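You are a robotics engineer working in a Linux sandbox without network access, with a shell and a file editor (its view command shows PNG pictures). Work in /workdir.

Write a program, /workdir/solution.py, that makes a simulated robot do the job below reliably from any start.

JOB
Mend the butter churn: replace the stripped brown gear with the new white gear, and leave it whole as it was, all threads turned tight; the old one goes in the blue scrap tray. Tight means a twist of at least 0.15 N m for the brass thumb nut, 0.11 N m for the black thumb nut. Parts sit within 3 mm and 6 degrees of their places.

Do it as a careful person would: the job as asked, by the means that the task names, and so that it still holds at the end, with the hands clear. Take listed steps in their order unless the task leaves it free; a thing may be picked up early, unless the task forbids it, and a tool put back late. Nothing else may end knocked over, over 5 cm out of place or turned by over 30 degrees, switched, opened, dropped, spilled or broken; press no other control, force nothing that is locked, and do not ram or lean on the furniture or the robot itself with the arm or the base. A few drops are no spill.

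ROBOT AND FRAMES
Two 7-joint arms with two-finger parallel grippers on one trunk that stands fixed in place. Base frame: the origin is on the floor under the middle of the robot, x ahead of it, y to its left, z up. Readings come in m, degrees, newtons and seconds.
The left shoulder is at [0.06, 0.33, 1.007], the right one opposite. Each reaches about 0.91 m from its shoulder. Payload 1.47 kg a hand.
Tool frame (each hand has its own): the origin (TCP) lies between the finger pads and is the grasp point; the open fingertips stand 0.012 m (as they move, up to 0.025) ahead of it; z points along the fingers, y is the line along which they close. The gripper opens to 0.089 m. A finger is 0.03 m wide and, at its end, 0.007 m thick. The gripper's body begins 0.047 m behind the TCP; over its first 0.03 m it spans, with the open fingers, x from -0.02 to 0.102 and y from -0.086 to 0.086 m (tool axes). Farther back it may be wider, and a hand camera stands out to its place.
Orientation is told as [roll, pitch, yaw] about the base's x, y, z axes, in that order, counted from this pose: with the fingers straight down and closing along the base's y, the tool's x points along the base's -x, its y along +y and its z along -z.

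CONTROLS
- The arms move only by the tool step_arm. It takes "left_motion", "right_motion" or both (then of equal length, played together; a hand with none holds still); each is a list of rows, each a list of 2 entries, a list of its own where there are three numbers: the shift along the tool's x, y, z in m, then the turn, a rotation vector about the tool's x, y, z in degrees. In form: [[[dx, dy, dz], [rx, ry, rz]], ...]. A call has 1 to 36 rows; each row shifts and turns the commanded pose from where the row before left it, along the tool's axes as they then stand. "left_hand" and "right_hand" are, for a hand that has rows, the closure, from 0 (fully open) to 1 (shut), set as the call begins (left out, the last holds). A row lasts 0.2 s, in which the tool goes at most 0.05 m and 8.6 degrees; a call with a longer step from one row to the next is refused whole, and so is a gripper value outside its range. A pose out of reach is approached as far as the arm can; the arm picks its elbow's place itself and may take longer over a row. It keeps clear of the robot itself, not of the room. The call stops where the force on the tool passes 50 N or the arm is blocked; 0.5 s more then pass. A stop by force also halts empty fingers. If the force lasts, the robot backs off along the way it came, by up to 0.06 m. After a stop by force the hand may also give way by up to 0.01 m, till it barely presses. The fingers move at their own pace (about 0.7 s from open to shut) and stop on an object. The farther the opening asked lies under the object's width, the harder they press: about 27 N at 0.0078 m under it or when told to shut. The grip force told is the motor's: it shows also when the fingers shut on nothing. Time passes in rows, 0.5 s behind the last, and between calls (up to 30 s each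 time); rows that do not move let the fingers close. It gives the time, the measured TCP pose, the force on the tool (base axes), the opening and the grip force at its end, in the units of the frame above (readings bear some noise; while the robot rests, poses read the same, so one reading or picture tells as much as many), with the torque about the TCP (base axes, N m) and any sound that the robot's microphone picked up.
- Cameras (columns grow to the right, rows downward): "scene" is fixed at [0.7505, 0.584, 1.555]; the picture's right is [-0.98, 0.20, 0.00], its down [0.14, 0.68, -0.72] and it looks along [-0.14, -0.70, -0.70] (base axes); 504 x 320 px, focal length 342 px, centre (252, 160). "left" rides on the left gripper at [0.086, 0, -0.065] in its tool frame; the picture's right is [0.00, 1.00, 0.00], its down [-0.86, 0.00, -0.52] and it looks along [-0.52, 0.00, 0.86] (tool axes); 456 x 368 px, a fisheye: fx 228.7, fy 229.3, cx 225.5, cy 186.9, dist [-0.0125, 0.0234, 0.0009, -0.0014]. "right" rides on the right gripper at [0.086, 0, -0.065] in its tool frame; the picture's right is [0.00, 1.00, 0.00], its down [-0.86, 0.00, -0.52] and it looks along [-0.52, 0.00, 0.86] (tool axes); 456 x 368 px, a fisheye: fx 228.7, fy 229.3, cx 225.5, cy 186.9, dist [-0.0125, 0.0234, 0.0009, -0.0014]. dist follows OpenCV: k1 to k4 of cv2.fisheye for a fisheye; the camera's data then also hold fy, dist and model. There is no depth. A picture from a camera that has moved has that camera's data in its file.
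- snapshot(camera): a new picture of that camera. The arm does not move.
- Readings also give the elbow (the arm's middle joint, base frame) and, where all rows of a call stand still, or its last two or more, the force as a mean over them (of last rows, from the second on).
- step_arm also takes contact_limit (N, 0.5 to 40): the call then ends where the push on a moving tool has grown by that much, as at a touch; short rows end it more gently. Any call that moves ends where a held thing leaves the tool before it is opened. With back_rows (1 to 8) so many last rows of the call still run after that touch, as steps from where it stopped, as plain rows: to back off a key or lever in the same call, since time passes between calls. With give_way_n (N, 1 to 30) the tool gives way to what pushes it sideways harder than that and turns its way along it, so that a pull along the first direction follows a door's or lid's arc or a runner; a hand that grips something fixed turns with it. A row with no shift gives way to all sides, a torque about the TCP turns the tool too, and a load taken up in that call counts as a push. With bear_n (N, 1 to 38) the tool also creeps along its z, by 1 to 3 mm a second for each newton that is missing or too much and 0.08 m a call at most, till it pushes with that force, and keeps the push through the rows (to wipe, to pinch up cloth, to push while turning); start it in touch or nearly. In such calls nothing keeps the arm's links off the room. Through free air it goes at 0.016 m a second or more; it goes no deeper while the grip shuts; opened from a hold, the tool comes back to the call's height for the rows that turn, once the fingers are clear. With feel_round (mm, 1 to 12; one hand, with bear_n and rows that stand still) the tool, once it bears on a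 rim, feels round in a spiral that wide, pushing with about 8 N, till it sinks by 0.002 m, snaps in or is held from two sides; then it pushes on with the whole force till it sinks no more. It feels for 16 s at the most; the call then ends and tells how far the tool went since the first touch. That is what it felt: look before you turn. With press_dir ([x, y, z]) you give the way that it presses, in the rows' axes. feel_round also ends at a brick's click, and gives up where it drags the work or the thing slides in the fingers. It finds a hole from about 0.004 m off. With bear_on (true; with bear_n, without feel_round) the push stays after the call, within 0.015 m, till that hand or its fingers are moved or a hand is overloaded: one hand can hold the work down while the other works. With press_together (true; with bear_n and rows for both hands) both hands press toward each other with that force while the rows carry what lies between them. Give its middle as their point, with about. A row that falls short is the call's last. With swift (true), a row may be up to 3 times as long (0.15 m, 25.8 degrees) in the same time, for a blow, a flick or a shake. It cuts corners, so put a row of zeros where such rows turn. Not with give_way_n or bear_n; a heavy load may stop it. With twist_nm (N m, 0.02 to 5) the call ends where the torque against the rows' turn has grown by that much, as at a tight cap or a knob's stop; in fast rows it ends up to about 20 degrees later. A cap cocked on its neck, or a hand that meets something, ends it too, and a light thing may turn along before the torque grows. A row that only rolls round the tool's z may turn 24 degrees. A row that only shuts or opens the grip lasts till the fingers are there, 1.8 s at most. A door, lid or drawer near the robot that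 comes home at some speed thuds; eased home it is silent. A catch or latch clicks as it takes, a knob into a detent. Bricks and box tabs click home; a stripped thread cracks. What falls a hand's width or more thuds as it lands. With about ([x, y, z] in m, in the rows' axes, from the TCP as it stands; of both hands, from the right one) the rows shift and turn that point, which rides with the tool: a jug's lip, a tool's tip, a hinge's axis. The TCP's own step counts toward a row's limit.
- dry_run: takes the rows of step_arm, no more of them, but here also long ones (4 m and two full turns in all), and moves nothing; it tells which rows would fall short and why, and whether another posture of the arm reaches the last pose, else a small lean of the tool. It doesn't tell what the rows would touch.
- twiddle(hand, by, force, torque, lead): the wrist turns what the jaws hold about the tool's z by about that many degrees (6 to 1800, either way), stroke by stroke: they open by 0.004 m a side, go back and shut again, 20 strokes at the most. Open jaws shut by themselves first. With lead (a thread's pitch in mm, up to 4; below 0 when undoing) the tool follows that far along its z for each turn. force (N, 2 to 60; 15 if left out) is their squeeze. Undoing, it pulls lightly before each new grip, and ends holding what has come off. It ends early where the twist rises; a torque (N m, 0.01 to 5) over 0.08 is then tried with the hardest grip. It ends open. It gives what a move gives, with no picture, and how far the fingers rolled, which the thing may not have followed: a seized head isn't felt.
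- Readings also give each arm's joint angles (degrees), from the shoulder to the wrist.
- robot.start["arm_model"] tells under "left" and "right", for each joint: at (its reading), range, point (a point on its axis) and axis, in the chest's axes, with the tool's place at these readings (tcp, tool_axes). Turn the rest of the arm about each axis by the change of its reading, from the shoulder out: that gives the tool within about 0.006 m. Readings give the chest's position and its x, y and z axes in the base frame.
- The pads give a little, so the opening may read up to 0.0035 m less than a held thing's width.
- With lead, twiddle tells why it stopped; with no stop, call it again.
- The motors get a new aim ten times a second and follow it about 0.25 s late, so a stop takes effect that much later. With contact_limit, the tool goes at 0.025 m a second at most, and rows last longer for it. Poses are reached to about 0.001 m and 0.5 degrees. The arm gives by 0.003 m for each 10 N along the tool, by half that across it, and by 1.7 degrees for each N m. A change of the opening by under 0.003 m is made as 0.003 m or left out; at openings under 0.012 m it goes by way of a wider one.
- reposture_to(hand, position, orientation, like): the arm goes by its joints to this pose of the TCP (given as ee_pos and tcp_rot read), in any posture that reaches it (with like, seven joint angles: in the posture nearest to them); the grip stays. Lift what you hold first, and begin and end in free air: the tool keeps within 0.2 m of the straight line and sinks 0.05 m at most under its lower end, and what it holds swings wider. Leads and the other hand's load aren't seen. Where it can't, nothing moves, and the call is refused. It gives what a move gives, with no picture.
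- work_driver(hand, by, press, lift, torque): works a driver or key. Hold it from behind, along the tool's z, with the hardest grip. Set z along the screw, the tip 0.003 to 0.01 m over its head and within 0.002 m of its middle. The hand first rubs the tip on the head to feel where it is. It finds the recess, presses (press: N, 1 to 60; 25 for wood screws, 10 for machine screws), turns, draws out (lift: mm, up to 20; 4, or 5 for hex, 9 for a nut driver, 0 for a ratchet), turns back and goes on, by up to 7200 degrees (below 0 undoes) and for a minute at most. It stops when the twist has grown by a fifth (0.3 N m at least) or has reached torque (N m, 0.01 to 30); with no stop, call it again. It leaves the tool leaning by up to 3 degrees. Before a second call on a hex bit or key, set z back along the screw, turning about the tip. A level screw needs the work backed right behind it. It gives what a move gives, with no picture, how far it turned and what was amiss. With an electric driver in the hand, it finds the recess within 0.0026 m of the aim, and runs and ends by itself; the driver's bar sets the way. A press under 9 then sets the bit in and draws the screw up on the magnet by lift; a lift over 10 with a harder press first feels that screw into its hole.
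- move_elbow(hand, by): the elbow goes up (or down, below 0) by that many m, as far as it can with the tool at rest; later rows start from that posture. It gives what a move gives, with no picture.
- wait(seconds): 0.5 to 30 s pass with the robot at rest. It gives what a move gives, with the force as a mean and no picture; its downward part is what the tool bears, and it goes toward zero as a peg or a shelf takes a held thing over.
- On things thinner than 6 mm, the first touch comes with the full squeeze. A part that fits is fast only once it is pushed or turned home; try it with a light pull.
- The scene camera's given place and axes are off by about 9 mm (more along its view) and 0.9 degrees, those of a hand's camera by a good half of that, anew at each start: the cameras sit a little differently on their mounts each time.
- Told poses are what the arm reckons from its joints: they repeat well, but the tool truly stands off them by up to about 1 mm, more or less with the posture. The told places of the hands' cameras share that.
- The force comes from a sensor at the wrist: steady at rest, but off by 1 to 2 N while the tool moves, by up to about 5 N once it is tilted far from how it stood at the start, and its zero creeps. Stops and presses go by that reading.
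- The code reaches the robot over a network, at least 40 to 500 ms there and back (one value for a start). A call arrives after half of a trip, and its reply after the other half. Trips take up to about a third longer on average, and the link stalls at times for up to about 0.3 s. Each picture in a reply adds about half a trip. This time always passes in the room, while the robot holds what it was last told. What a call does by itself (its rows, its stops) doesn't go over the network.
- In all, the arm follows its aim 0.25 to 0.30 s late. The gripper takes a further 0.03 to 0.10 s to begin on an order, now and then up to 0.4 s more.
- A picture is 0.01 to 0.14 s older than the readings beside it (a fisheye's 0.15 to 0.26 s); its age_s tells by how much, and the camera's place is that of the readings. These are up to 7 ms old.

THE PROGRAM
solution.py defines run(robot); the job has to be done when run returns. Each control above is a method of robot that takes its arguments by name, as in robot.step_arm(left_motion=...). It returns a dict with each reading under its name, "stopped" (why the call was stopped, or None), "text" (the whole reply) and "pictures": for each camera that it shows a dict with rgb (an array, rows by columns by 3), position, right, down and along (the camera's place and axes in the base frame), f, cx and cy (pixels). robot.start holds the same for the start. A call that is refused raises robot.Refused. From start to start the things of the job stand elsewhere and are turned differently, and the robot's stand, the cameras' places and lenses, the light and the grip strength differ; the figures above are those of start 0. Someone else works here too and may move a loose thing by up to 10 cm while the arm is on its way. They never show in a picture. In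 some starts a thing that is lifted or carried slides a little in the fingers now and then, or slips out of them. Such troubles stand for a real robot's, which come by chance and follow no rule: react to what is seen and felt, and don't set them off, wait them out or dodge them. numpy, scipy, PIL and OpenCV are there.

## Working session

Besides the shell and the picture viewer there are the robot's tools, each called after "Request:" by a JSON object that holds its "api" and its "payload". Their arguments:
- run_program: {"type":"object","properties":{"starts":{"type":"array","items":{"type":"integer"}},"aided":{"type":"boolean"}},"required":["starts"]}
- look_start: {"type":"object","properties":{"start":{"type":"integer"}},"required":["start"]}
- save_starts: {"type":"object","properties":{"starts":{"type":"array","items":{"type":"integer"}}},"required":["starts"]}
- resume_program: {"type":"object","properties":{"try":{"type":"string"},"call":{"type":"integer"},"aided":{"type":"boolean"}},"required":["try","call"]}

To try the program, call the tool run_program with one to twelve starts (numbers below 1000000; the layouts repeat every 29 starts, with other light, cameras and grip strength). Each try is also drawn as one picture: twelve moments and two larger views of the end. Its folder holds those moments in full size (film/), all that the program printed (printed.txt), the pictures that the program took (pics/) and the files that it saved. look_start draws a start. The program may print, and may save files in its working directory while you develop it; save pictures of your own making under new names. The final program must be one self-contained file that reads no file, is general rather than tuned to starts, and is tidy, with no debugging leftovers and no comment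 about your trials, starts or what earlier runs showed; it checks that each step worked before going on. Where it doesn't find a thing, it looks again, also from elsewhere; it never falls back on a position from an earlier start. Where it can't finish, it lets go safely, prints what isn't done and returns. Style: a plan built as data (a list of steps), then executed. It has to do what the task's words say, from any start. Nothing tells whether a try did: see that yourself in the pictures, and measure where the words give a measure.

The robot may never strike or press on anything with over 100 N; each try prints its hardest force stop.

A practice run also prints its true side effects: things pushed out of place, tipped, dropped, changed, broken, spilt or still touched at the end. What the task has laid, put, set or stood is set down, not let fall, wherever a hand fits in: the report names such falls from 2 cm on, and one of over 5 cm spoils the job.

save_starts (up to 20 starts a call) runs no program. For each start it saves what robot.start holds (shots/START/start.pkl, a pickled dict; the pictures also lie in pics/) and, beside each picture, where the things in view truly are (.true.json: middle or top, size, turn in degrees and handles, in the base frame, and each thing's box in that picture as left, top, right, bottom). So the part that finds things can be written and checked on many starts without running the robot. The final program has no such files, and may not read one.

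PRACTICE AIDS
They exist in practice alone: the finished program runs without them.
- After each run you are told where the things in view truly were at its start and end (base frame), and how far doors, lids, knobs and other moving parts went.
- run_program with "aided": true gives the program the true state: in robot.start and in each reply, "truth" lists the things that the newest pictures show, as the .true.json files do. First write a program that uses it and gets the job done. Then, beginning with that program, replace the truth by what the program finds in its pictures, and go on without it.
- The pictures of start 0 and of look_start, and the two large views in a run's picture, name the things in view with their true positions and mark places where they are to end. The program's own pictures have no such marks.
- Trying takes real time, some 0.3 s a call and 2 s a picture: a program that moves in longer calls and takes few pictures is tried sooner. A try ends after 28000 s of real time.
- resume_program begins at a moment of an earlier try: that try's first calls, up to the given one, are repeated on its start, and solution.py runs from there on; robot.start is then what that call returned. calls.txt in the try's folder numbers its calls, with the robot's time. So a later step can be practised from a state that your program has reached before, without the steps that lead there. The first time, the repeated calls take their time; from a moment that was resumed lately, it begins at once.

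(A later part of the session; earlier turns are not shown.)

```bash
cd /workdir && sed -n 1441,1781p solution.py
```

```text
        if thing.where == "churn":
            self.take_off(thing)
        for hand in (self.right, self.left):
            if hand.held is thing:
                self.lay_aside(hand, self.churn.place + BESIDE_CHURN)

    def scrap(self, name):
        """Takes a gear off the churn and stands it in the tray, by way of the table where the tray is far."""
        gear = self.things[name]
        if gear.where == "tray":
            return
        holder = self.left if self.left.held else self.right
        if gear.where == "hand":
            self.locate(holder, self.tray, height=0.22)
        elif gear.where == "table":
            self.free_up(gear)
        firsts = {"churn": {self.upright: 0}, "hand": {holder.way: 0}}.get(gear.where) or self.ways(gear)
        chain = self.relay(gear, firsts, self.ways(gear, self.tray_floor()))
        hand = chain[-1].hand
        if gear.where == "churn":
            if len(chain) == 1:
                self.locate(hand, self.tray, height=0.22)
            self.take_off(gear)
        self.hand_on(gear, chain, self.tray.place)
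        if gear.where == "table":
            if hand.calibrated:
                self.locate(hand, self.tray, height=0.22)
            self.pick(chain[-1], gear)
        self.put(hand, self.tray_floor(), "tray")
        view = self.locate(hand, self.tray, height=0.22)
        gear.where = "lost"
        place = self.spot(gear, [view], self.round_about(self.tray, 0.09))
        if place is None or not self.in_tray(place):
            raise Trouble(f"the {gear.name} isn't seen in the tray")
        gear.where = "tray"

    def tray_floor(self):
        return self.tray.place + [0.0, 0.0, TRAY_FLOOR, 0.0]

    def in_tray(self, place):
        return self.tray.distance(place[:3] + TRAY_FLOOR * UP) < 0

    def take_off(self, thing):
        hand = self.right
        if thing is self.crank:
            self.read_crank()
        else:
            self.locate(hand, self.churn)
        seat = self.seat_of(thing)
        above = 0.0
        if thing.pitch:
            hand.set_elbow([self.seat_pose(thing, hand.outward(seat) + WRIST_RANGE)], self.room.wall)
            above = max(self.feel_top(thing), 0.0)
        yaw = hand.outward(seat) - 65.0 * bool(thing.pitch) if thing.round else seat[3] + self.turns_for(thing)[0]
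        self.come_down(hand, thing, self.seat_pose(thing, yaw, above), min(thing.height, 0.035) + 0.004)
        self.seize(hand, thing)
        if thing.pitch:
            self.unscrew(thing, above / thing.pitch)
        thing.place[2] = hand.pose[2] - thing.grip_z
        hand.take(thing, self.upright)
        start = hand.aim
        stuck = hand.feel(seat[2] + thing.lift + CLEAR - thing.place[2], 8, step=0.005)
        self.check(hand)
        if stuck:
            hand.move(start, step=0.005, contact_limit=8)
            hand.give_up("churn")
            self.release(hand, thing)
            raise Trouble(f"the {thing.name} doesn't come off")

    # ------------------------------------------------------------ threads

    def follow(self, nut):
        """Corrects a nut's place along the line on which the fingers have centred on it."""
        pose = self.right.pose
        line = heading(pose[3] + 90.0)
        nut.place[:3] += line * dot(pose[:3] - nut.place[:3], line)

    def regrip(self, nut, yaw, turns):
        """Takes a new hold of a nut that is so many turns from its seat; tells the wrist's twist without it."""
        hand = self.right
        self.follow(nut)
        nut.place[2] = self.seat_of(nut)[2] + max(turns, 0.0) * nut.pitch
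        hand.grip(nut.width + 0.012)
        hand.aim = hand.pose
        hand.move(np.r_[hand.aim[:2], nut.place[2] + nut.grip_z + 0.001, hand.aim[3:]])
        hand.roll(yaw)
        hand.move(tool_pose(point_of(nut.place, z=nut.grip_z + 0.001), yaw), settle=2)
        idle = hand.reading("ft_torque")[2]
        self.seize(hand, nut)
        self.follow(nut)
        return idle

    def on_thread(self):
        """Tugs lightly at the nut in the hand."""
        hand, start = self.right, self.right.aim
        fast = hand.feel(0.01, 3.5, step=0.0007)
        if fast:
            hand.move(start)
        return fast

    def unscrew(self, nut, turns):
        hand = self.right
        middle = hand.outward(hand.aim)
        while turns < 2 * THREAD_TURNS:
            self.regrip(nut, middle - WRIST_RANGE, turns)
            hand.roll(middle + WRIST_RANGE, STROKE_RATE, 3, give_way_n=1)
            turns += WRIST_RANGE / 180
            if turns > THREAD_TURNS - 1.5 and not self.on_thread():
                return
        self.release(hand, nut)
        raise Trouble(f"the {nut.name} doesn't come off its thread")

    def start_thread(self, nut):
        """Turns the held nut under a light push till its thread has caught."""
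        hand = self.right
        middle, start = hand.outward(hand.aim), hand.aim
        for _ in range(3):
            cocked = hand.roll(middle - WRIST_RANGE, STROKE_RATE, 3, give_way_n=1, bear_n=4, twist_nm=0.08)
            self.check(hand)
            if not cocked and self.on_thread():
                return
            hand.roll(middle + WRIST_RANGE, STROKE_RATE, 3, give_way_n=1)
        hand.feel(start[2] + 0.012 - hand.aim[2], 8)
        raise Trouble(f"the {nut.name} doesn't catch its thread")

    def screw_down(self, nut):
        hand, turns, spare = self.right, THREAD_TURNS - WRIST_RANGE / 180, 0.025
        middle = hand.outward(hand.aim)
        while turns > -4:
            self.regrip(nut, middle + WRIST_RANGE, turns)
            seated = hand.roll(middle - WRIST_RANGE, STROKE_RATE, 3, give_way_n=1, twist_nm=0.08)
            turns -= WRIST_RANGE / 180
            if seated:
                if self.tighten(nut, self.regrip(nut, middle + 60, turns)) >= nut.tight + spare:
                    return
                spare = max(spare - 0.01, 0.005)        # a weak grip slips soon over the twist asked for
        self.release(hand, nut)
        raise Trouble(f"the {nut.name} doesn't get tight")

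    def tighten(self, nut, idle):
        """Turns on in small steps till the twist is well over that asked for; tells what the wrist read twice.

        The hand bears down, so that the churn neither slides nor rocks, as long as the fingertips stay clear of it.
        """
        hand, twists, lowest = self.right, [0.0, 0.0], self.right.aim[2] - 0.0025
        while len(twists) < 15 and min(twists[-2:]) < nut.tight + 0.045 and hand.aim[2] > lowest:
            hand.roll(hand.aim[3] - 4, rate=2, settle=2, give_way_n=3, bear_n=4)
            twists.append(hand.reading("ft_torque")[2] - idle)
        hand.comply(4)
        return sorted(twists)[-2]

    # ------------------------------------------------------------ putting together

    def install(self, name):
        thing, hand = self.things[name], self.right
        self.remove(name)
        if thing is self.crank:
            self.square_gear()
        self.bring_near(thing)
        seat = self.seat_of(thing)
        self.locate(hand, self.churn, hand.outward(seat) + 45.0 * bool(thing.pitch) if thing.round
                    else seat[3] + self.turns_for(thing)[0])
        self.pick(self.upright, thing)
        self.insert(thing)
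        if thing.pitch:
            self.start_thread(thing)
            hand.give_up("churn")
            self.screw_down(thing)
        else:
            hand.comply(8, bear_n=6)
            hand.give_up("churn")
        self.note(self.churn, self.churn.place + np.r_[thing.place[:2] - self.seat_of(thing)[:2], 0.0, 0.0])
        self.release(hand, thing, min(thing.height, 0.025) + 0.014)
        if self.feel_top(thing) > 0.002:
            raise Trouble(f"the {thing.name} isn't down on its seat")

    def insert(self, thing):
        """Lowers the held thing into its seat.  Where it stands on the post, the likeliest other place is tried.

        After a near miss the hole's lead-in nudges the hand toward the right place.
        """
        hand, seat = self.right, self.seat_of(thing)
        yaw = hand.outward(seat) + WRIST_RANGE * bool(thing.pitch) if thing.round else seat[3] - hand.hold[3]
        home = hand.pose_for(seat, hand.wrist_yaw(seat, yaw))
        self.go(hand, shifted(home, dz=thing.lift + CLEAR), settle=2)
        force, play, nudge = (3, 0.0006, 0.9) if thing.pitch else (9, 0.001, 0.5)
        offsets = grid([-0.005] * 2, [0.0051] * 2, 0.0001)[..., :2]
        belief = prior = bell(norm(offsets), 0.0014)
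        top = thing.lift
        for _ in range(12):
            tried, idle = hand.pose[:2] - home[:2], hand.reading("force")[:2]
            touched = hand.feel(home[2] - 0.011 - hand.aim[2], force, step=0.002 if thing.pitch else 0.004)
            self.check(hand)
            height = hand.pose[2] - home[2]
            if not touched or height < -0.004:
                break
            if height < (top - thing.lift + THREAD_TURNS * thing.pitch + 0.0015 if thing.pitch else thing.slack):
                return
            if height > top + 0.002:        # it has slid in the fingers: it may have been in the hole before
                top, belief = height, prior
            miss = norm(offsets - tried)
            lead_in = nudge * unit(offsets - tried) * ramp(miss, 0.0021, 0.0015)[..., None]
            agreement = bell(norm(hand.reading("force")[:2] - idle - lead_in), 0.35)
            belief = belief * (0.05 + ramp(miss, 0.7 * play, 1.4 * play)) * (0.1 + agreement)
            chance = ndimage.gaussian_filter(belief, 0.6 * play / 0.0001)
            offset = offsets[np.unravel_index(np.argmax(chance), chance.shape)]
            self.check(hand, hand.move(shifted(home, *tried, dz=top + 0.005), step=0.01, settle=1))
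            self.check(hand, hand.move(shifted(home, *offset, dz=top + 0.005), settle=2))
        hand.feel(home[2] + top + CLEAR - hand.aim[2], 8, step=0.005)
        raise Trouble(f"the {thing.name} doesn't go on")

    def square_gear(self):
        """Turns the gear's square so that its flats lie as the crank's will."""
        hand, gear = self.right, self.things["white gear"]
        self.locate(hand, self.churn)
        self.crank_turn = self.crank_home
        seat = self.seat_of(gear)
        yaw = hand.outward(seat) + wrap(self.seat_of(self.crank)[3] - hand.outward(seat), 90.0)
        pose = tool_pose(point_of(seat, z=SQUARE.bottom + 0.002 + tips_ahead(SQUARE.width)), yaw)
        self.come_down(hand, gear, pose, 0.03)
        if hand.grip(0.0) > SQUARE.width + 0.0015:
            hand.grip(0.032)
            hand.roll(yaw + 40)
            hand.grip(0.0)
            hand.roll(yaw, rate=10)
        flat = abs(hand.opening - SQUARE.width) < 0.0015
        self.release(hand, gear)
        if not flat:
            raise Trouble("the fingers don't find the flats of the gear")

    def point_crank(self):
        """Turns the crank back by its hub if it no longer points as it did."""
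        hand, crank = self.right, self.crank
        for _ in range(3):
            self.read_crank()
            off = wrap(self.crank_turn - self.crank_home)
            if abs(off) < 4:
                return
            self.come_down(hand, crank, self.seat_pose(crank, crank.place[3] + self.turns_for(crank)[0]), 0.04)
            self.seize(hand, crank)
            hand.roll(hand.aim[3] - off, STROKE_RATE, 3, give_way_n=1, twist_nm=0.1)
            self.release(hand, crank, 0.04)
        raise Trouble("the crank doesn't point as it did")

    # ------------------------------------------------------------ after trouble, and at the end

    def recover(self):
        """Looks for what has slipped out of a hand, and at the parts that it may have hit."""
        for thing in self.things.values():
            if thing.where == "lost":
                self.let_go()
                self.retrieve(thing)
                for other in self.room.standing([thing, self.churn]):
                    if thing.where == other.where == "table" and norm(other.place[:2] - thing.place[:2]) < 0.12:
                        self.locate(self.hand_near(other), other, height=0.16)

    def retrieve(self, thing):
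        """Takes a part that has dropped back onto its seat; one that has fallen further is stood on its foot."""
        if norm(thing.place[:2] - self.seat_of(thing)[:2]) < 0.006:
            thing.where = "churn"
            self.note(self.churn, self.churn.place)
            with suppress(Trouble):
                return self.take_off(thing)
        thing.where, thing.place[2], top = "lost", self.room.table_z, 0.0
        for _ in range(6):
            lie, place = self.lie_of(thing)
            scrapped = self.in_tray(place) and thing.name == "brown gear"
            if lie is None or scrapped:
                thing.where = "tray" if scrapped else "table"
                return
            if thing.pitch:     # both ends look alike, so it is tipped on the way that it was tipped before
                place[3] = top + wrap(place[3] - top, 180.0) * (lie.tip < 180)
            thing.place = self.tip_back(thing, place)
            top = thing.place[3]
        raise Trouble(f"the {thing.name} can't be stood up")

    def empty_hands(self):
        for hand in (self.left, self.right):
            if hand.held:
                self.lay_aside(hand, hand.aim)

    def let_go(self):
        """Lowers what a hand still holds till it rests on something, and opens the fingers."""
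        for hand in (self.left, self.right):
            if hand.held:
                hand.feel(self.room.table_z - 0.01 - hand.held_place[2], 3, step=0.005)
                hand.give_up("table")
            if hand.reading("grip_force") > 5:
                hand.grip(hand.opening + 0.02)
                hand.feel(0.03, 5, step=0.005)

    def clear_hands(self):
        for hand in (self.left, self.right):
            self.go(hand, hand.rest)


PLAN = [
    ("straighten the arms", Job.get_ready),
    ("survey the table", Job.survey),
    ("measure the churn", Job.take_measure),
    ("choose a spot for the cover", Job.reserve_spot),
    ("take off the black nut", Job.remove, "black nut"),
    ("take off the crank", Job.remove, "crank"),
    ("take off the brass nut", Job.remove, "brass nut"),
    ("take off the cover", Job.remove, "cover"),
    ("put the brown gear in the tray", Job.scrap, "brown gear"),
    ("fit the white gear", Job.install, "white gear"),
    ("stand the churn where it stood", Job.restore_churn),
    ("fit the cover", Job.install, "cover"),
    ("screw on the brass nut", Job.install, "brass nut"),
    ("fit the crank", Job.install, "crank"),
    ("screw on the black nut", Job.install, "black nut"),
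    ("stand the churn where it stood", Job.restore_churn),
    ("point the crank as it was", Job.point_crank),
    ("take the hands away", Job.clear_hands)]
WIND_UP = [
    ("set down what is held", Job.empty_hands),
    ("let go", Job.let_go),
    ("take the hands away", Job.clear_hands)]
ATTEMPTS = 6


def attempt(job, title, step, *arguments):
    """Tells whether a step went through."""
    try:
        step(job, *arguments)
        return True
    except Exception as trouble:
        print(f"Trouble at '{title}': {trouble}")
        return False


def run(robot):
    job = Job(robot)
    for number, entry in enumerate(PLAN):
        if not any(attempt(job, entry[0], Job.recover) and attempt(job, *entry) for _ in range(ATTEMPTS)):
            for closing in WIND_UP:
                attempt(job, *closing)
            print("Not done:", "; ".join(title for title, *_ in PLAN[number:]))
            return
    print("The churn is mended.")
```

```bash
cd /workdir && sleep 170; cat /tmp/fakeall.txt | tail -35; cmp solution.py dev/keep/clean_v062.py && echo same; python3 -m pyflakes solution.py 2>&1 | head
```

```text
30 L1 ok [Er30>17, Er17>5, Er7>23, brown:l0/30, white:l16/30, Er29>7, Er7>-16, Er-31>-14, Er-14>4] rows 998 least 0.018 14s
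31 L2 ok [brown:r8/30, white:r45/24, Er36>22, Er22>8, Er25>3] rows 927 least 0.010 9s
32 L3 ok [brown:l16/30, white:r8/13] rows 1082 least 0.014 9s
33 L4 ok [Er39>24, Er24>10, Er3>11, brown:l0/27, white:r31/30] rows 1046 least 0.006 14s
34 L5 ok [brown:l16/30, white:r31/29] rows 1041 least 0.016 12s
35 L6 ok [Er19>-1, brown:l45/30, white:l0/30, Er-3>8] rows 1096 least 0.014 15s
36 L7 ok [Er48>36, Er36>24, brown:l0/30, churn[ 0.  0. 30.], white:r45/18, churn[  0.0001  -0.     -30.    ]] rows 1188 least 0.027 13s
37 L8 ok [Er51>35, brown:l8/20, white:l8/30, Er43>21] rows 1081 least 0.015 13s
38 L9 ok [brown:l8/24, white:l16/30] rows 991 least 0.016 11s
39 L10 ok [Er46>33, Er43>27, Er27>11, Er-13>0, Er0>13, brown:l16/30, white:l0/30] rows 1053 least 0.017 12s
40 L11 ok [brown:l0/29] rows 1016 least 0.013 12s
41 L12 ok [brown:l16/30, white:r8/30, Er32>14, Er14>-4] rows 1074 least 0.010 11s
42 L13 ok [brown:l31/30] rows 1014 least 0.098 9s
43 L14 ok [Er55>41, Er41>27, Er14>-3] rows 830 least 0.012 7s
44 L15 ok [brown:l0/21, white:l0/30] rows 1032 least 0.019 12s
45 L16 ok [] rows 870 least 0.036 9s
46 L17 ok [Er45>29, Er29>13, brown:l16/30, churn[-0.04 -0.05  0.  ], white:r45+/19, churn[0.0399 0.0499 0.    ]] rows 1180 least 0.025 17s
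47 L18 ok [brown:l0/30, Er30>13, Er13>-5] rows 1013 least 0.014 13s
48 L19 ok [Er33>20, Er20>6, brown:l0/30, white:l24/30] rows 1055 least 0.023 13s
49 L20 ok [Er46>23, Er-1>-20, Er-8>-24, brown:r24/22, Er-14>-30, Er-30>-47, brown:l8/30, white:l8/30, white:r24/30, Er-54>-67] rows 1212 least 0.007 30s
50 L21 ok [Er12>-4, brown:r24/30, Er19>4, Er4>-11] rows 937 least 0.008 7s
51 L22 ok [brown:l0/29, Er42>21, Er21>1] rows 937 least 0.013 11s
52 L23 ok [brown:l0/30, white:l31/30, Er47>23] rows 1052 least 0.015 11s
53 L24 ok [Er51>38, Er38>25, brown:l0/30, white:l31/30, Er-5>17] rows 1026 least 0.022 15s
54 L25 ok [brown:l38/30, white:r16/30, Er26>9, Er9>-7, Er12>-1, Er-1>-14] rows 1053 least 0.010 13s
55 L26 ok [brown:l8/30, white:r16/30, Er48>26, Er26>4, Er22>1] rows 1062 least 0.011 11s
56 L27 ok [brown:r16/30] rows 905 least 0.032 12s
57 L28 ok [brown:r24/30, white:r24/30, Er48>31, Er31>14] rows 918 least 0.026 10s
58 L0 ok [brown:r8/30, white:l38/30, Er25>2] rows 1003 least 0.009 12s
same
python3.13: No module named pyflakes
```

Request:
{"api": "run_program", "payload": {"starts": [1036,1037,1038,1039,1040,1041,1042,1043,1044,1045,1046,1047], "aided": false}}

```text
start 1036: the program ran to its end; ended at 1067 s after 436 calls; force stops 0; side effects: none; picture: runs/062_start1036/film.png
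truly, at the start (base frame, m): butter churn middle [0.67, -0.144, 0.855], turned -60.0 degrees; new white gear middle [0.666, -0.328, 0.77], turned -135.0 degrees; gear cover middle [0.69, -0.178, 0.917], turned -60.0 degrees; churn crank middle [0.718, -0.227, 0.963], turned -60.0 degrees; brass thumb nut middle [0.67, -0.146, 0.929], turned -60.0 degrees; black thumb nut middle [0.702, -0.2, 0.969], turned -60.0 degrees; stripped brown gear middle [0.702, -0.2, 0.93], turned -60.0 degrees; churn scrap top [0.677, 0.158, 0.744], turned -93.0 degrees
truly, at the end (base frame, m): butter churn middle [0.67, -0.147, 0.855], turned -60.0 degrees; new white gear middle [0.703, -0.202, 0.93], turned -149.0 degrees; gear cover middle [0.692, -0.181, 0.917], turned -59.0 degrees; churn crank middle [0.72, -0.229, 0.963], turned -59.0 degrees; brass thumb nut middle [0.671, -0.148, 0.929], turned 138.0 degrees; black thumb nut middle [0.703, -0.202, 0.969], turned -141.0 degrees; stripped brown gear middle [0.678, 0.157, 0.774], turned 80.0 degrees; churn scrap top [0.677, 0.158, 0.744], turned -93.0 degrees
Trouble at 'take off the cover': the cover has slipped out of the right hand
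The churn is mended.

start 1037: the program ran to its end; ended at 1042 s after 424 calls; force stops 0; side effects: none; picture: runs/062_start1037/film.png
truly, at the start (base frame, m): butter churn middle [0.679, -0.031, 0.855], turned -113.0 degrees; new white gear middle [0.737, -0.224, 0.77], turned -172.0 degrees; gear cover middle [0.664, -0.068, 0.917], turned -113.0 degrees; churn crank middle [0.641, -0.119, 0.963], turned -113.0 degrees; brass thumb nut middle [0.679, -0.033, 0.929], turned -113.0 degrees; black thumb nut middle [0.654, -0.091, 0.969], turned -113.0 degrees; stripped brown gear middle [0.654, -0.091, 0.93], turned -113.0 degrees; churn scrap top [0.606, 0.219, 0.744], turned -111.0 degrees
truly, at the end (base frame, m): butter churn middle [0.679, -0.03, 0.855], turned -114.0 degrees; new white gear middle [0.653, -0.089, 0.93], turned 154.0 degrees; gear cover middle [0.663, -0.067, 0.917], turned -115.0 degrees; churn crank middle [0.639, -0.117, 0.963], turned -117.0 degrees; brass thumb nut middle [0.678, -0.032, 0.929], turned 88.0 degrees; black thumb nut middle [0.653, -0.089, 0.969], turned 144.0 degrees; stripped brown gear middle [0.603, 0.22, 0.774], turned 155.0 degrees; churn scrap top [0.606, 0.219, 0.744], turned -111.0 degrees; blue scrap tray middle [0.606, 0.219, 0.751], turned -111.0 degrees
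Trouble at 'put the brown gear in the tray': the left hand has missed the brown gear
The churn is mended.

start 1038: the program ran to its end; ended at 1013 s after 415 calls; force stops 0; side effects: none; picture: runs/062_start1038/film.png
truly, at the start (base frame, m): butter churn middle [0.632, -0.097, 0.855], turned -61.0 degrees; new white gear middle [0.803, -0.01, 0.77], turned -124.0 degrees; gear cover middle [0.651, -0.131, 0.917], turned -61.0 degrees; churn crank middle [0.679, -0.181, 0.963], turned -61.0 degrees; brass thumb nut middle [0.633, -0.098, 0.929], turned -61.0 degrees; black thumb nut middle [0.664, -0.153, 0.969], turned -61.0 degrees; stripped brown gear middle [0.664, -0.153, 0.93], turned -61.0 degrees; churn scrap top [0.739, 0.267, 0.744], turned -123.0 degrees
truly, at the end (base frame, m): butter churn middle [0.633, -0.095, 0.855], turned -64.0 degrees; new white gear middle [0.661, -0.153, 0.93], turned -158.0 degrees; gear cover middle [0.65, -0.131, 0.917], turned -64.0 degrees; churn crank middle [0.673, -0.182, 0.963], turned -68.0 degrees; brass thumb nut middle [0.633, -0.097, 0.929], turned -154.0 degrees; black thumb nut middle [0.661, -0.153, 0.969], turned -159.0 degrees; stripped brown gear middle [0.738, 0.266, 0.774], turned -26.0 degrees; churn scrap top [0.739, 0.267, 0.744], turned -123.0 degrees
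The churn is mended.

start 1039: the program ran to its end; ended at 1008 s after 405 calls; force stops 0; side effects: none; picture: runs/062_start1039/film.png
truly, at the start (base frame, m): butter churn middle [0.675, -0.023, 0.855], turned -110.0 degrees; new white gear middle [0.848, 0.102, 0.77], turned 49.0 degrees; gear cover middle [0.662, -0.06, 0.917], turned -110.0 degrees; churn crank middle [0.643, -0.113, 0.963], turned -110.0 degrees; brass thumb nut middle [0.675, -0.024, 0.929], turned -110.0 degrees; black thumb nut middle [0.653, -0.083, 0.969], turned -110.0 degrees; stripped brown gear middle [0.653, -0.083, 0.93], turned -110.0 degrees; churn scrap top [0.662, 0.238, 0.744], turned -57.0 degrees
truly, at the end (base frame, m): butter churn middle [0.674, -0.032, 0.855], turned -102.0 degrees; new white gear middle [0.66, -0.094, 0.93], turned 79.0 degrees; gear cover middle [0.665, -0.07, 0.917], turned -102.0 degrees; churn crank middle [0.642, -0.17, 0.762], turned -99.0 degrees; brass thumb nut middle [0.673, -0.033, 0.929], turned -10.0 degrees; black thumb nut middle [0.637, -0.353, 0.748], turned 36.0 degrees; stripped brown gear middle [0.662, 0.239, 0.774], turned -116.0 degrees; churn scrap top [0.662, 0.238, 0.744], turned -57.0 degrees
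Trouble at 'fit the crank': the crank has slipped out of the right hand
Trouble at 'fit the crank': the crank can't be brought where it has to go
Trouble at 'fit the crank': the crank can't be brought where it has to go
Trouble at 'fit the crank': the crank can't be brought where it has to go
Trouble at 'fit the crank': the crank can't be brought where it has to go
Trouble at 'fit the crank': the crank can't be brought where it has to go
Not done: fit the crank; screw on the black nut; stand the churn where it stood; point the crank as it was; take the hands away

start 1040: the program ran to its end; ended at 1010 s after 422 calls; force stops 0; side effects: none; picture: runs/062_start1040/film.png
truly, at the start (base frame, m): butter churn middle [0.629, -0.139, 0.855], turned -95.0 degrees; new white gear middle [0.743, 0.023, 0.77], turned -8.0 degrees; gear cover middle [0.626, -0.179, 0.917], turned -95.0 degrees; churn crank middle [0.621, -0.235, 0.963], turned -95.0 degrees; brass thumb nut middle [0.629, -0.141, 0.929], turned -95.0 degrees; black thumb nut middle [0.624, -0.204, 0.969], turned -95.0 degrees; stripped brown gear middle [0.624, -0.204, 0.93], turned -95.0 degrees; churn scrap top [0.779, 0.281, 0.744], turned -106.0 degrees
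truly, at the end (base frame, m): butter churn middle [0.628, -0.138, 0.855], turned -95.0 degrees; new white gear middle [0.624, -0.203, 0.93], turned -10.0 degrees; gear cover middle [0.625, -0.177, 0.917], turned -95.0 degrees; churn crank middle [0.619, -0.234, 0.963], turned -100.0 degrees; brass thumb nut middle [0.628, -0.14, 0.929], turned 119.0 degrees; black thumb nut middle [0.623, -0.203, 0.969], turned -179.0 degrees; stripped brown gear middle [0.78, 0.282, 0.774], turned -6.0 degrees; churn scrap top [0.779, 0.281, 0.744], turned -106.0 degrees
truly, parts that move: wheelie bin lid turns from 0 (shut) to 110 (open) degrees: -0 at the start, -0 to -0 on the way, -0 at the end
The churn is mended.

start 1041: the program ran to its end; ended at 1075 s after 426 calls; force stops 0; side effects: none; picture: runs/062_start1041/film.png
truly, at the start (base frame, m): butter churn middle [0.724, -0.221, 0.855], turned -101.0 degrees; new white gear middle [0.745, -0.052, 0.77], turned -133.0 degrees; gear cover middle [0.717, -0.26, 0.917], turned -101.0 degrees; churn crank middle [0.706, -0.315, 0.963], turned -101.0 degrees; brass thumb nut middle [0.724, -0.222, 0.929], turned -101.0 degrees; black thumb nut middle [0.712, -0.284, 0.969], turned -101.0 degrees; stripped brown gear middle [0.712, -0.284, 0.93], turned -101.0 degrees; churn scrap top [0.692, 0.224, 0.744], turned -75.0 degrees
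truly, at the end (base frame, m): butter churn middle [0.724, -0.221, 0.855], turned -101.0 degrees; new white gear middle [0.712, -0.284, 0.93], turned -104.0 degrees; gear cover middle [0.717, -0.26, 0.917], turned -101.0 degrees; churn crank middle [0.705, -0.315, 0.963], turned -104.0 degrees; brass thumb nut middle [0.724, -0.222, 0.929], turned 113.0 degrees; black thumb nut middle [0.712, -0.284, 0.969], turned 1.0 degrees; stripped brown gear middle [0.692, 0.226, 0.774], turned 14.0 degrees; churn scrap top [0.692, 0.224, 0.744], turned -75.0 degrees
The churn is mended.

start 1042: the program ran to its end; ended at 1047 s after 426 calls; force stops 0; side effects: none; picture: runs/062_start1042/film.png
truly, at the start (base frame, m): butter churn middle [0.668, -0.201, 0.855], turned -102.0 degrees; new white gear middle [0.709, -0.418, 0.77], turned 15.0 degrees; gear cover middle [0.66, -0.239, 0.917], turned -102.0 degrees; churn crank middle [0.648, -0.294, 0.963], turned -102.0 degrees; brass thumb nut middle [0.668, -0.202, 0.929], turned -102.0 degrees; black thumb nut middle [0.655, -0.264, 0.969], turned -102.0 degrees; stripped brown gear middle [0.655, -0.264, 0.93], turned -102.0 degrees; churn scrap top [0.649, 0.173, 0.744], turned -116.0 degrees
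truly, at the end (base frame, m): butter churn middle [0.668, -0.202, 0.855], turned -105.0 degrees; new white gear middle [0.652, -0.264, 0.93], turned -19.0 degrees; gear cover middle [0.657, -0.24, 0.917], turned -107.0 degrees; churn crank middle [0.642, -0.294, 0.963], turned -109.0 degrees; black thumb nut middle [0.651, -0.264, 0.969], turned -169.0 degrees; stripped brown gear middle [0.648, 0.175, 0.774], turned -141.0 degrees; churn scrap top [0.649, 0.173, 0.744], turned -116.0 degrees
Trouble at 'screw on the black nut': the right hand has missed the black nut
The churn is mended.

start 1043: the program ran to its end; ended at 1226 s after 469 calls; force stops 0; side effects: none; picture: runs/062_start1043/film.png
truly, at the start (base frame, m): butter churn middle [0.642, -0.115, 0.855], turned -111.0 degrees; new white gear middle [0.794, -0.173, 0.77], turned 41.0 degrees; gear cover middle [0.627, -0.152, 0.917], turned -111.0 degrees; churn crank middle [0.607, -0.204, 0.963], turned -111.0 degrees; brass thumb nut middle [0.641, -0.116, 0.929], turned -111.0 degrees; black thumb nut middle [0.618, -0.175, 0.969], turned -111.0 degrees; stripped brown gear middle [0.618, -0.175, 0.93], turned -111.0 degrees; churn scrap top [0.651, 0.206, 0.744], turned -117.0 degrees
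truly, at the end (base frame, m): butter churn middle [0.644, -0.115, 0.855], turned -112.0 degrees; new white gear middle [0.62, -0.175, 0.93], turned 66.0 degrees; gear cover middle [0.63, -0.152, 0.917], turned -112.0 degrees; churn crank middle [0.607, -0.204, 0.963], turned -114.0 degrees; brass thumb nut middle [0.643, -0.116, 0.929], turned -13.0 degrees; black thumb nut middle [0.619, -0.175, 0.969], turned 157.0 degrees; stripped brown gear middle [0.651, 0.206, 0.774], turned -84.0 degrees; churn scrap top [0.651, 0.206, 0.744], turned -117.0 degrees
Trouble at 'fit the white gear': the right hand has missed the white gear
Trouble at 'fit the white gear': the right hand can't get at the white gear
Trouble at 'screw on the brass nut': the brass nut has slipped out of the right hand
The churn is mended.

start 1044: the program ran to its end; ended at 1133 s after 418 calls; force stops 0; side effects: none; picture: runs/062_start1044/film.png
truly, at the start (base frame, m): butter churn middle [0.626, -0.189, 0.855], turned -106.0 degrees; new white gear middle [0.843, 0.022, 0.77], turned 73.0 degrees; gear cover middle [0.615, -0.227, 0.917], turned -106.0 degrees; churn crank middle [0.6, -0.281, 0.963], turned -106.0 degrees; brass thumb nut middle [0.626, -0.19, 0.929], turned -106.0 degrees; black thumb nut middle [0.609, -0.251, 0.969], turned -106.0 degrees; stripped brown gear middle [0.609, -0.251, 0.93], turned -106.0 degrees; churn scrap top [0.619, 0.16, 0.744], turned -95.0 degrees; blue scrap tray middle [0.619, 0.16, 0.751], turned -95.0 degrees
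truly, at the end (base frame, m): butter churn middle [0.626, -0.188, 0.855], turned -107.0 degrees; new white gear middle [0.608, -0.25, 0.93], turned -20.0 degrees; gear cover middle [0.614, -0.225, 0.917], turned -108.0 degrees; churn crank middle [0.597, -0.279, 0.963], turned -110.0 degrees; brass thumb nut middle [0.625, -0.19, 0.929], turned 163.0 degrees; black thumb nut middle [0.607, -0.25, 0.969], turned 174.0 degrees; stripped brown gear middle [0.618, 0.16, 0.774], turned -73.0 degrees; churn scrap top [0.619, 0.16, 0.744], turned -95.0 degrees
The churn is mended.

start 1045: the program ran to its end; ended at 997 s after 421 calls; force stops 0; side effects: none; picture: runs/062_start1045/film.png
truly, at the start (base frame, m): butter churn middle [0.71, -0.173, 0.855], turned -106.0 degrees; new white gear middle [0.797, 0.103, 0.77], turned -151.0 degrees; gear cover middle [0.7, -0.211, 0.917], turned -106.0 degrees; churn crank middle [0.684, -0.266, 0.963], turned -106.0 degrees; brass thumb nut middle [0.71, -0.175, 0.929], turned -106.0 degrees; black thumb nut middle [0.693, -0.235, 0.969], turned -106.0 degrees; stripped brown gear middle [0.693, -0.235, 0.93], turned -106.0 degrees; churn scrap top [0.674, 0.277, 0.744], turned -86.0 degrees
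truly, at the end (base frame, m): butter churn middle [0.709, -0.17, 0.855], turned -105.0 degrees; new white gear middle [0.692, -0.233, 0.93], turned 166.0 degrees; gear cover middle [0.699, -0.208, 0.917], turned -105.0 degrees; churn crank middle [0.685, -0.263, 0.963], turned -104.0 degrees; brass thumb nut middle [0.708, -0.172, 0.929], turned -102.0 degrees; black thumb nut middle [0.692, -0.233, 0.969], turned -7.0 degrees; stripped brown gear middle [0.674, 0.277, 0.774], turned -54.0 degrees; churn scrap top [0.674, 0.277, 0.744], turned -86.0 degrees
The churn is mended.

start 1046: the program ran to its end; ended at 980 s after 419 calls; force stops 0; side effects: none; picture: runs/062_start1046/film.png
truly, at the start (base frame, m): butter churn middle [0.741, -0.33, 0.855], turned -142.0 degrees; new white gear middle [0.888, -0.11, 0.77], turned -100.0 degrees; gear cover middle [0.71, -0.354, 0.917], turned -142.0 degrees; churn crank middle [0.666, -0.389, 0.963], turned -142.0 degrees; brass thumb nut middle [0.74, -0.331, 0.929], turned -142.0 degrees; black thumb nut middle [0.691, -0.37, 0.969], turned -142.0 degrees; stripped brown gear middle [0.691, -0.37, 0.93], turned -142.0 degrees; churn scrap top [0.644, 0.11, 0.744], turned -56.0 degrees
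truly, at the end (base frame, m): butter churn middle [0.741, -0.328, 0.855], turned -142.0 degrees; new white gear middle [0.691, -0.369, 0.93], turned -145.0 degrees; gear cover middle [0.711, -0.353, 0.917], turned -142.0 degrees; churn crank middle [0.666, -0.387, 0.963], turned -145.0 degrees; black thumb nut middle [0.691, -0.368, 0.969], turned -38.0 degrees; stripped brown gear middle [0.645, 0.109, 0.774], turned -97.0 degrees; churn scrap top [0.644, 0.11, 0.744], turned -56.0 degrees
The churn is mended.

start 1047: the program ran to its end; ended at 1083 s after 439 calls; force stops 0; side effects: none; picture: runs/062_start1047/film.png
truly, at the start (base frame, m): butter churn middle [0.603, -0.123, 0.855], turned -67.0 degrees; new white gear middle [0.754, -0.137, 0.77], turned 127.0 degrees; gear cover middle [0.619, -0.159, 0.917], turned -67.0 degrees; churn crank middle [0.64, -0.211, 0.963], turned -67.0 degrees; brass thumb nut middle [0.604, -0.124, 0.929], turned -67.0 degrees; black thumb nut middle [0.628, -0.182, 0.969], turned -67.0 degrees; stripped brown gear middle [0.628, -0.182, 0.93], turned -67.0 degrees; churn scrap top [0.807, 0.213, 0.744], turned -118.0 degrees
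truly, at the end (base frame, m): butter churn middle [0.604, -0.122, 0.855], turned -68.0 degrees; new white gear middle [0.628, -0.181, 0.93], turned 111.0 degrees; gear cover middle [0.62, -0.159, 0.917], turned -68.0 degrees; churn crank middle [0.64, -0.211, 0.963], turned -69.0 degrees; brass thumb nut middle [0.604, -0.123, 0.929], turned -159.0 degrees; black thumb nut middle [0.628, -0.182, 0.969], turned -146.0 degrees; stripped brown gear middle [0.808, 0.214, 0.774], turned -3.0 degrees; churn scrap top [0.807, 0.213, 0.744], turned -118.0 degrees
truly, parts that move: wheelie bin lid turns from 0 (shut) to 110 (open) degrees: -0 at the start, -0 to -0 on the way, -0 at the end
Trouble at 'screw on the black nut': the right hand has missed the black nut
The churn is mended.
```

```bash
cd /workdir; cmp solution.py dev/keep/clean_v062.py && echo same; ls runs/062_start1039 runs/062_start1039/pics | tail -40; tail -50 runs/062_start1039/calls.txt | cut -c1-220
```

```text
same
230_left.json
230_left.png
238_left.json
238_left.png
242_left.json
242_left.png
244_left.json
244_left.png
257_right.json
257_right.png
259_right.json
259_right.png
275_right.json
275_right.png
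278_right.json
278_right.png
294_right.json
294_right.png
296_right.json
296_right.png
397_right.json
397_right.png
404_right.json
404_right.png
407_right.json
407_right.png
416_right.json
416_right.png
418_right.json
418_right.png
420_right.json
420_right.png
427_right.json
427_right.png
435_right.json
435_right.png
442_right.json
442_right.png
449_right.json
449_right.png
356 906.6 s step_arm
357 907.0 s snapshot
358 909.9 s step_arm
359 913.4 s step_arm
360 914.8 s step_arm
361 916.3 s step_arm
362 919.1 s step_arm
363 920.8 s step_arm
364 923.1 s step_arm
365 925.8 s step_arm
366 926.1 s snapshot
367 928.7 s step_arm
368 929.0 s snapshot
369 932.6 s step_arm
370 933.0 s snapshot
371 935.9 s step_arm
372 938.2 s step_arm
373 939.7 s step_arm
374 941.1 s step_arm
375 942.4 s step_arm
376 947.2 s step_arm
377 947.6 s snapshot
378 950.3 s step_arm
379 952.8 s step_arm
380 954.3 s step_arm
381 955.5 s step_arm
382 956.6 s step_arm
383 961.4 s step_arm
384 961.7 s snapshot
385 964.5 s step_arm
386 966.7 s step_arm
387 968.2 s step_arm
388 969.7 s step_arm
389 971.0 s step_arm
390 975.8 s step_arm
391 976.1 s snapshot
392 978.9 s step_arm
393 981.3 s step_arm
394 982.8 s step_arm
395 984.3 s step_arm
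396 985.5 s step_arm
397 990.4 s step_arm
398 990.7 s snapshot
399 993.5 s step_arm
400 995.7 s step_arm
401 997.2 s step_arm
402 998.9 s step_arm
403 1000.0 s step_arm
404 1003.9 s step_arm
405 1007.4 s step_arm
```

View /workdir/runs/062_start1039/film.png

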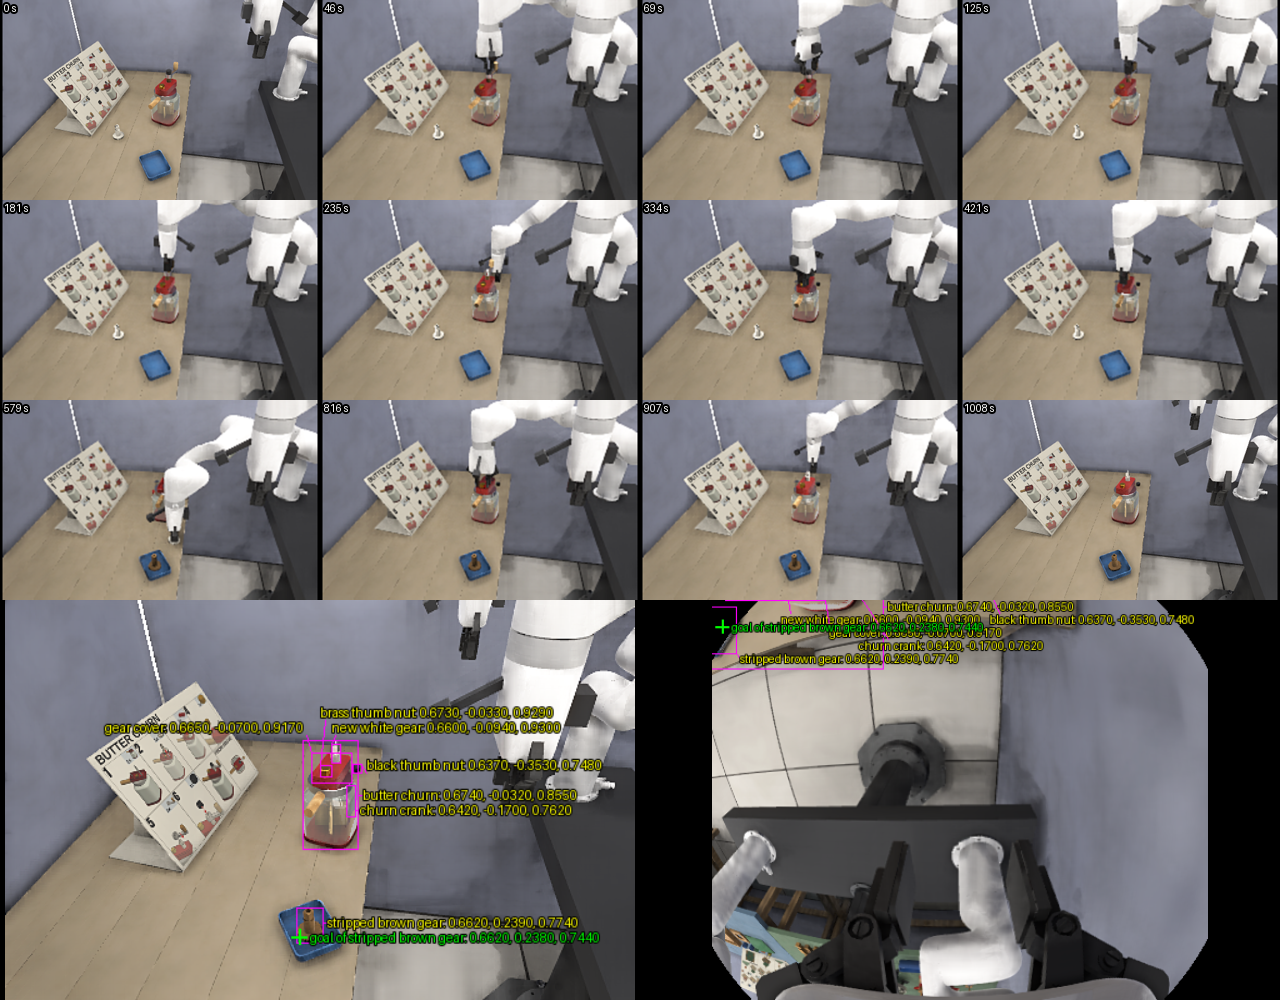

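```bash
cd /workdir && ls runs/062_start1039/pics/*.png | tail -14; cat dev/mont.py | head -30; sed -n 335,372p runs/062_start1039/calls.txt | tr '\n' ';'
```

```text
runs/062_start1039/pics/275_right.png
runs/062_start1039/pics/278_right.png
runs/062_start1039/pics/294_right.png
runs/062_start1039/pics/296_right.png
runs/062_start1039/pics/397_right.png
runs/062_start1039/pics/404_right.png
runs/062_start1039/pics/407_right.png
runs/062_start1039/pics/416_right.png
runs/062_start1039/pics/418_right.png
runs/062_start1039/pics/420_right.png
runs/062_start1039/pics/427_right.png
runs/062_start1039/pics/435_right.png
runs/062_start1039/pics/442_right.png
runs/062_start1039/pics/449_right.png
import sys,cv2,numpy as np
# mont.py out scale cols files...
out,sc,cols=sys.argv[1],float(sys.argv[2]),int(sys.argv[3])
ims=[]
for f in sys.argv[4:]:
    crop=None
    if '@' in f: f,c=f.split('@'); crop=list(map(int,c.split(',')))
    im=cv2.imread(f)
    if crop: im=im[crop[1]:crop[3],crop[0]:crop[2]]
    im=cv2.resize(im,None,fx=sc,fy=sc,interpolation=cv2.INTER_CUBIC)
    cv2.putText(im,f.split('/')[-1][:-4],(3,14),0,0.5,(0,255,255),1)
    ims.append(im)
h=max(i.shape[0] for i in ims); w=max(i.shape[1] for i in ims)
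W=np.zeros((h*((len(ims)+cols-1)//cols),w*cols,3),np.uint8)
for k,i in enumerate(ims): W[k//cols*h:k//cols*h+i.shape[0],k%cols*w:k%cols*w+i.shape[1]]=i
cv2.imwrite(out,W)
335 867.6 s step_arm;336 869.3 s step_arm;337 871.0 s step_arm;338 872.7 s step_arm;339 874.4 s step_arm;340 876.0 s step_arm;341 877.5 s step_arm;342 878.7 s step_arm;343 880.4 s step_arm;344 881.9 s step_arm;345 885.2 s step_arm;346 886.3 s step_arm;347 888.6 s step_arm;348 888.9 s snapshot;349 892.1 s step_arm;350 894.4 s step_arm;351 895.8 s step_arm;352 897.3 s step_arm;353 898.5 s step_arm;354 902.5 s step_arm;355 902.8 s snapshot;356 906.6 s step_arm;357 907.0 s snapshot;358 909.9 s step_arm;359 913.4 s step_arm;360 914.8 s step_arm;361 916.3 s step_arm;362 919.1 s step_arm;363 920.8 s step_arm;364 923.1 s step_arm;365 925.8 s step_arm;366 926.1 s snapshot;367 928.7 s step_arm;368 929.0 s snapshot;369 932.6 s step_arm;370 933.0 s snapshot;371 935.9 s step_arm;372 938.2 s step_arm;
```

```bash
cd /workdir && P=runs/062_start1039/pics; python3 dev/mont.py /tmp/m.png 1.0 3 $P/397_right.png $P/404_right.png $P/407_right.png $P/416_right.png $P/418_right.png $P/420_right.png $P/427_right.png $P/435_right.png $P/449_right.png; for s in 1042 1046; do ls runs/062_start$s/pics/*.png | tail -1; done; python3 dev/mont.py /tmp/m2.png 1.3 2 $(ls runs/062_start1042/pics/*.png | tail -1) $(ls runs/062_start1046/pics/*.png | tail -1)
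```

```text
runs/062_start1042/pics/477_right.png
runs/062_start1046/pics/469_right.png
```

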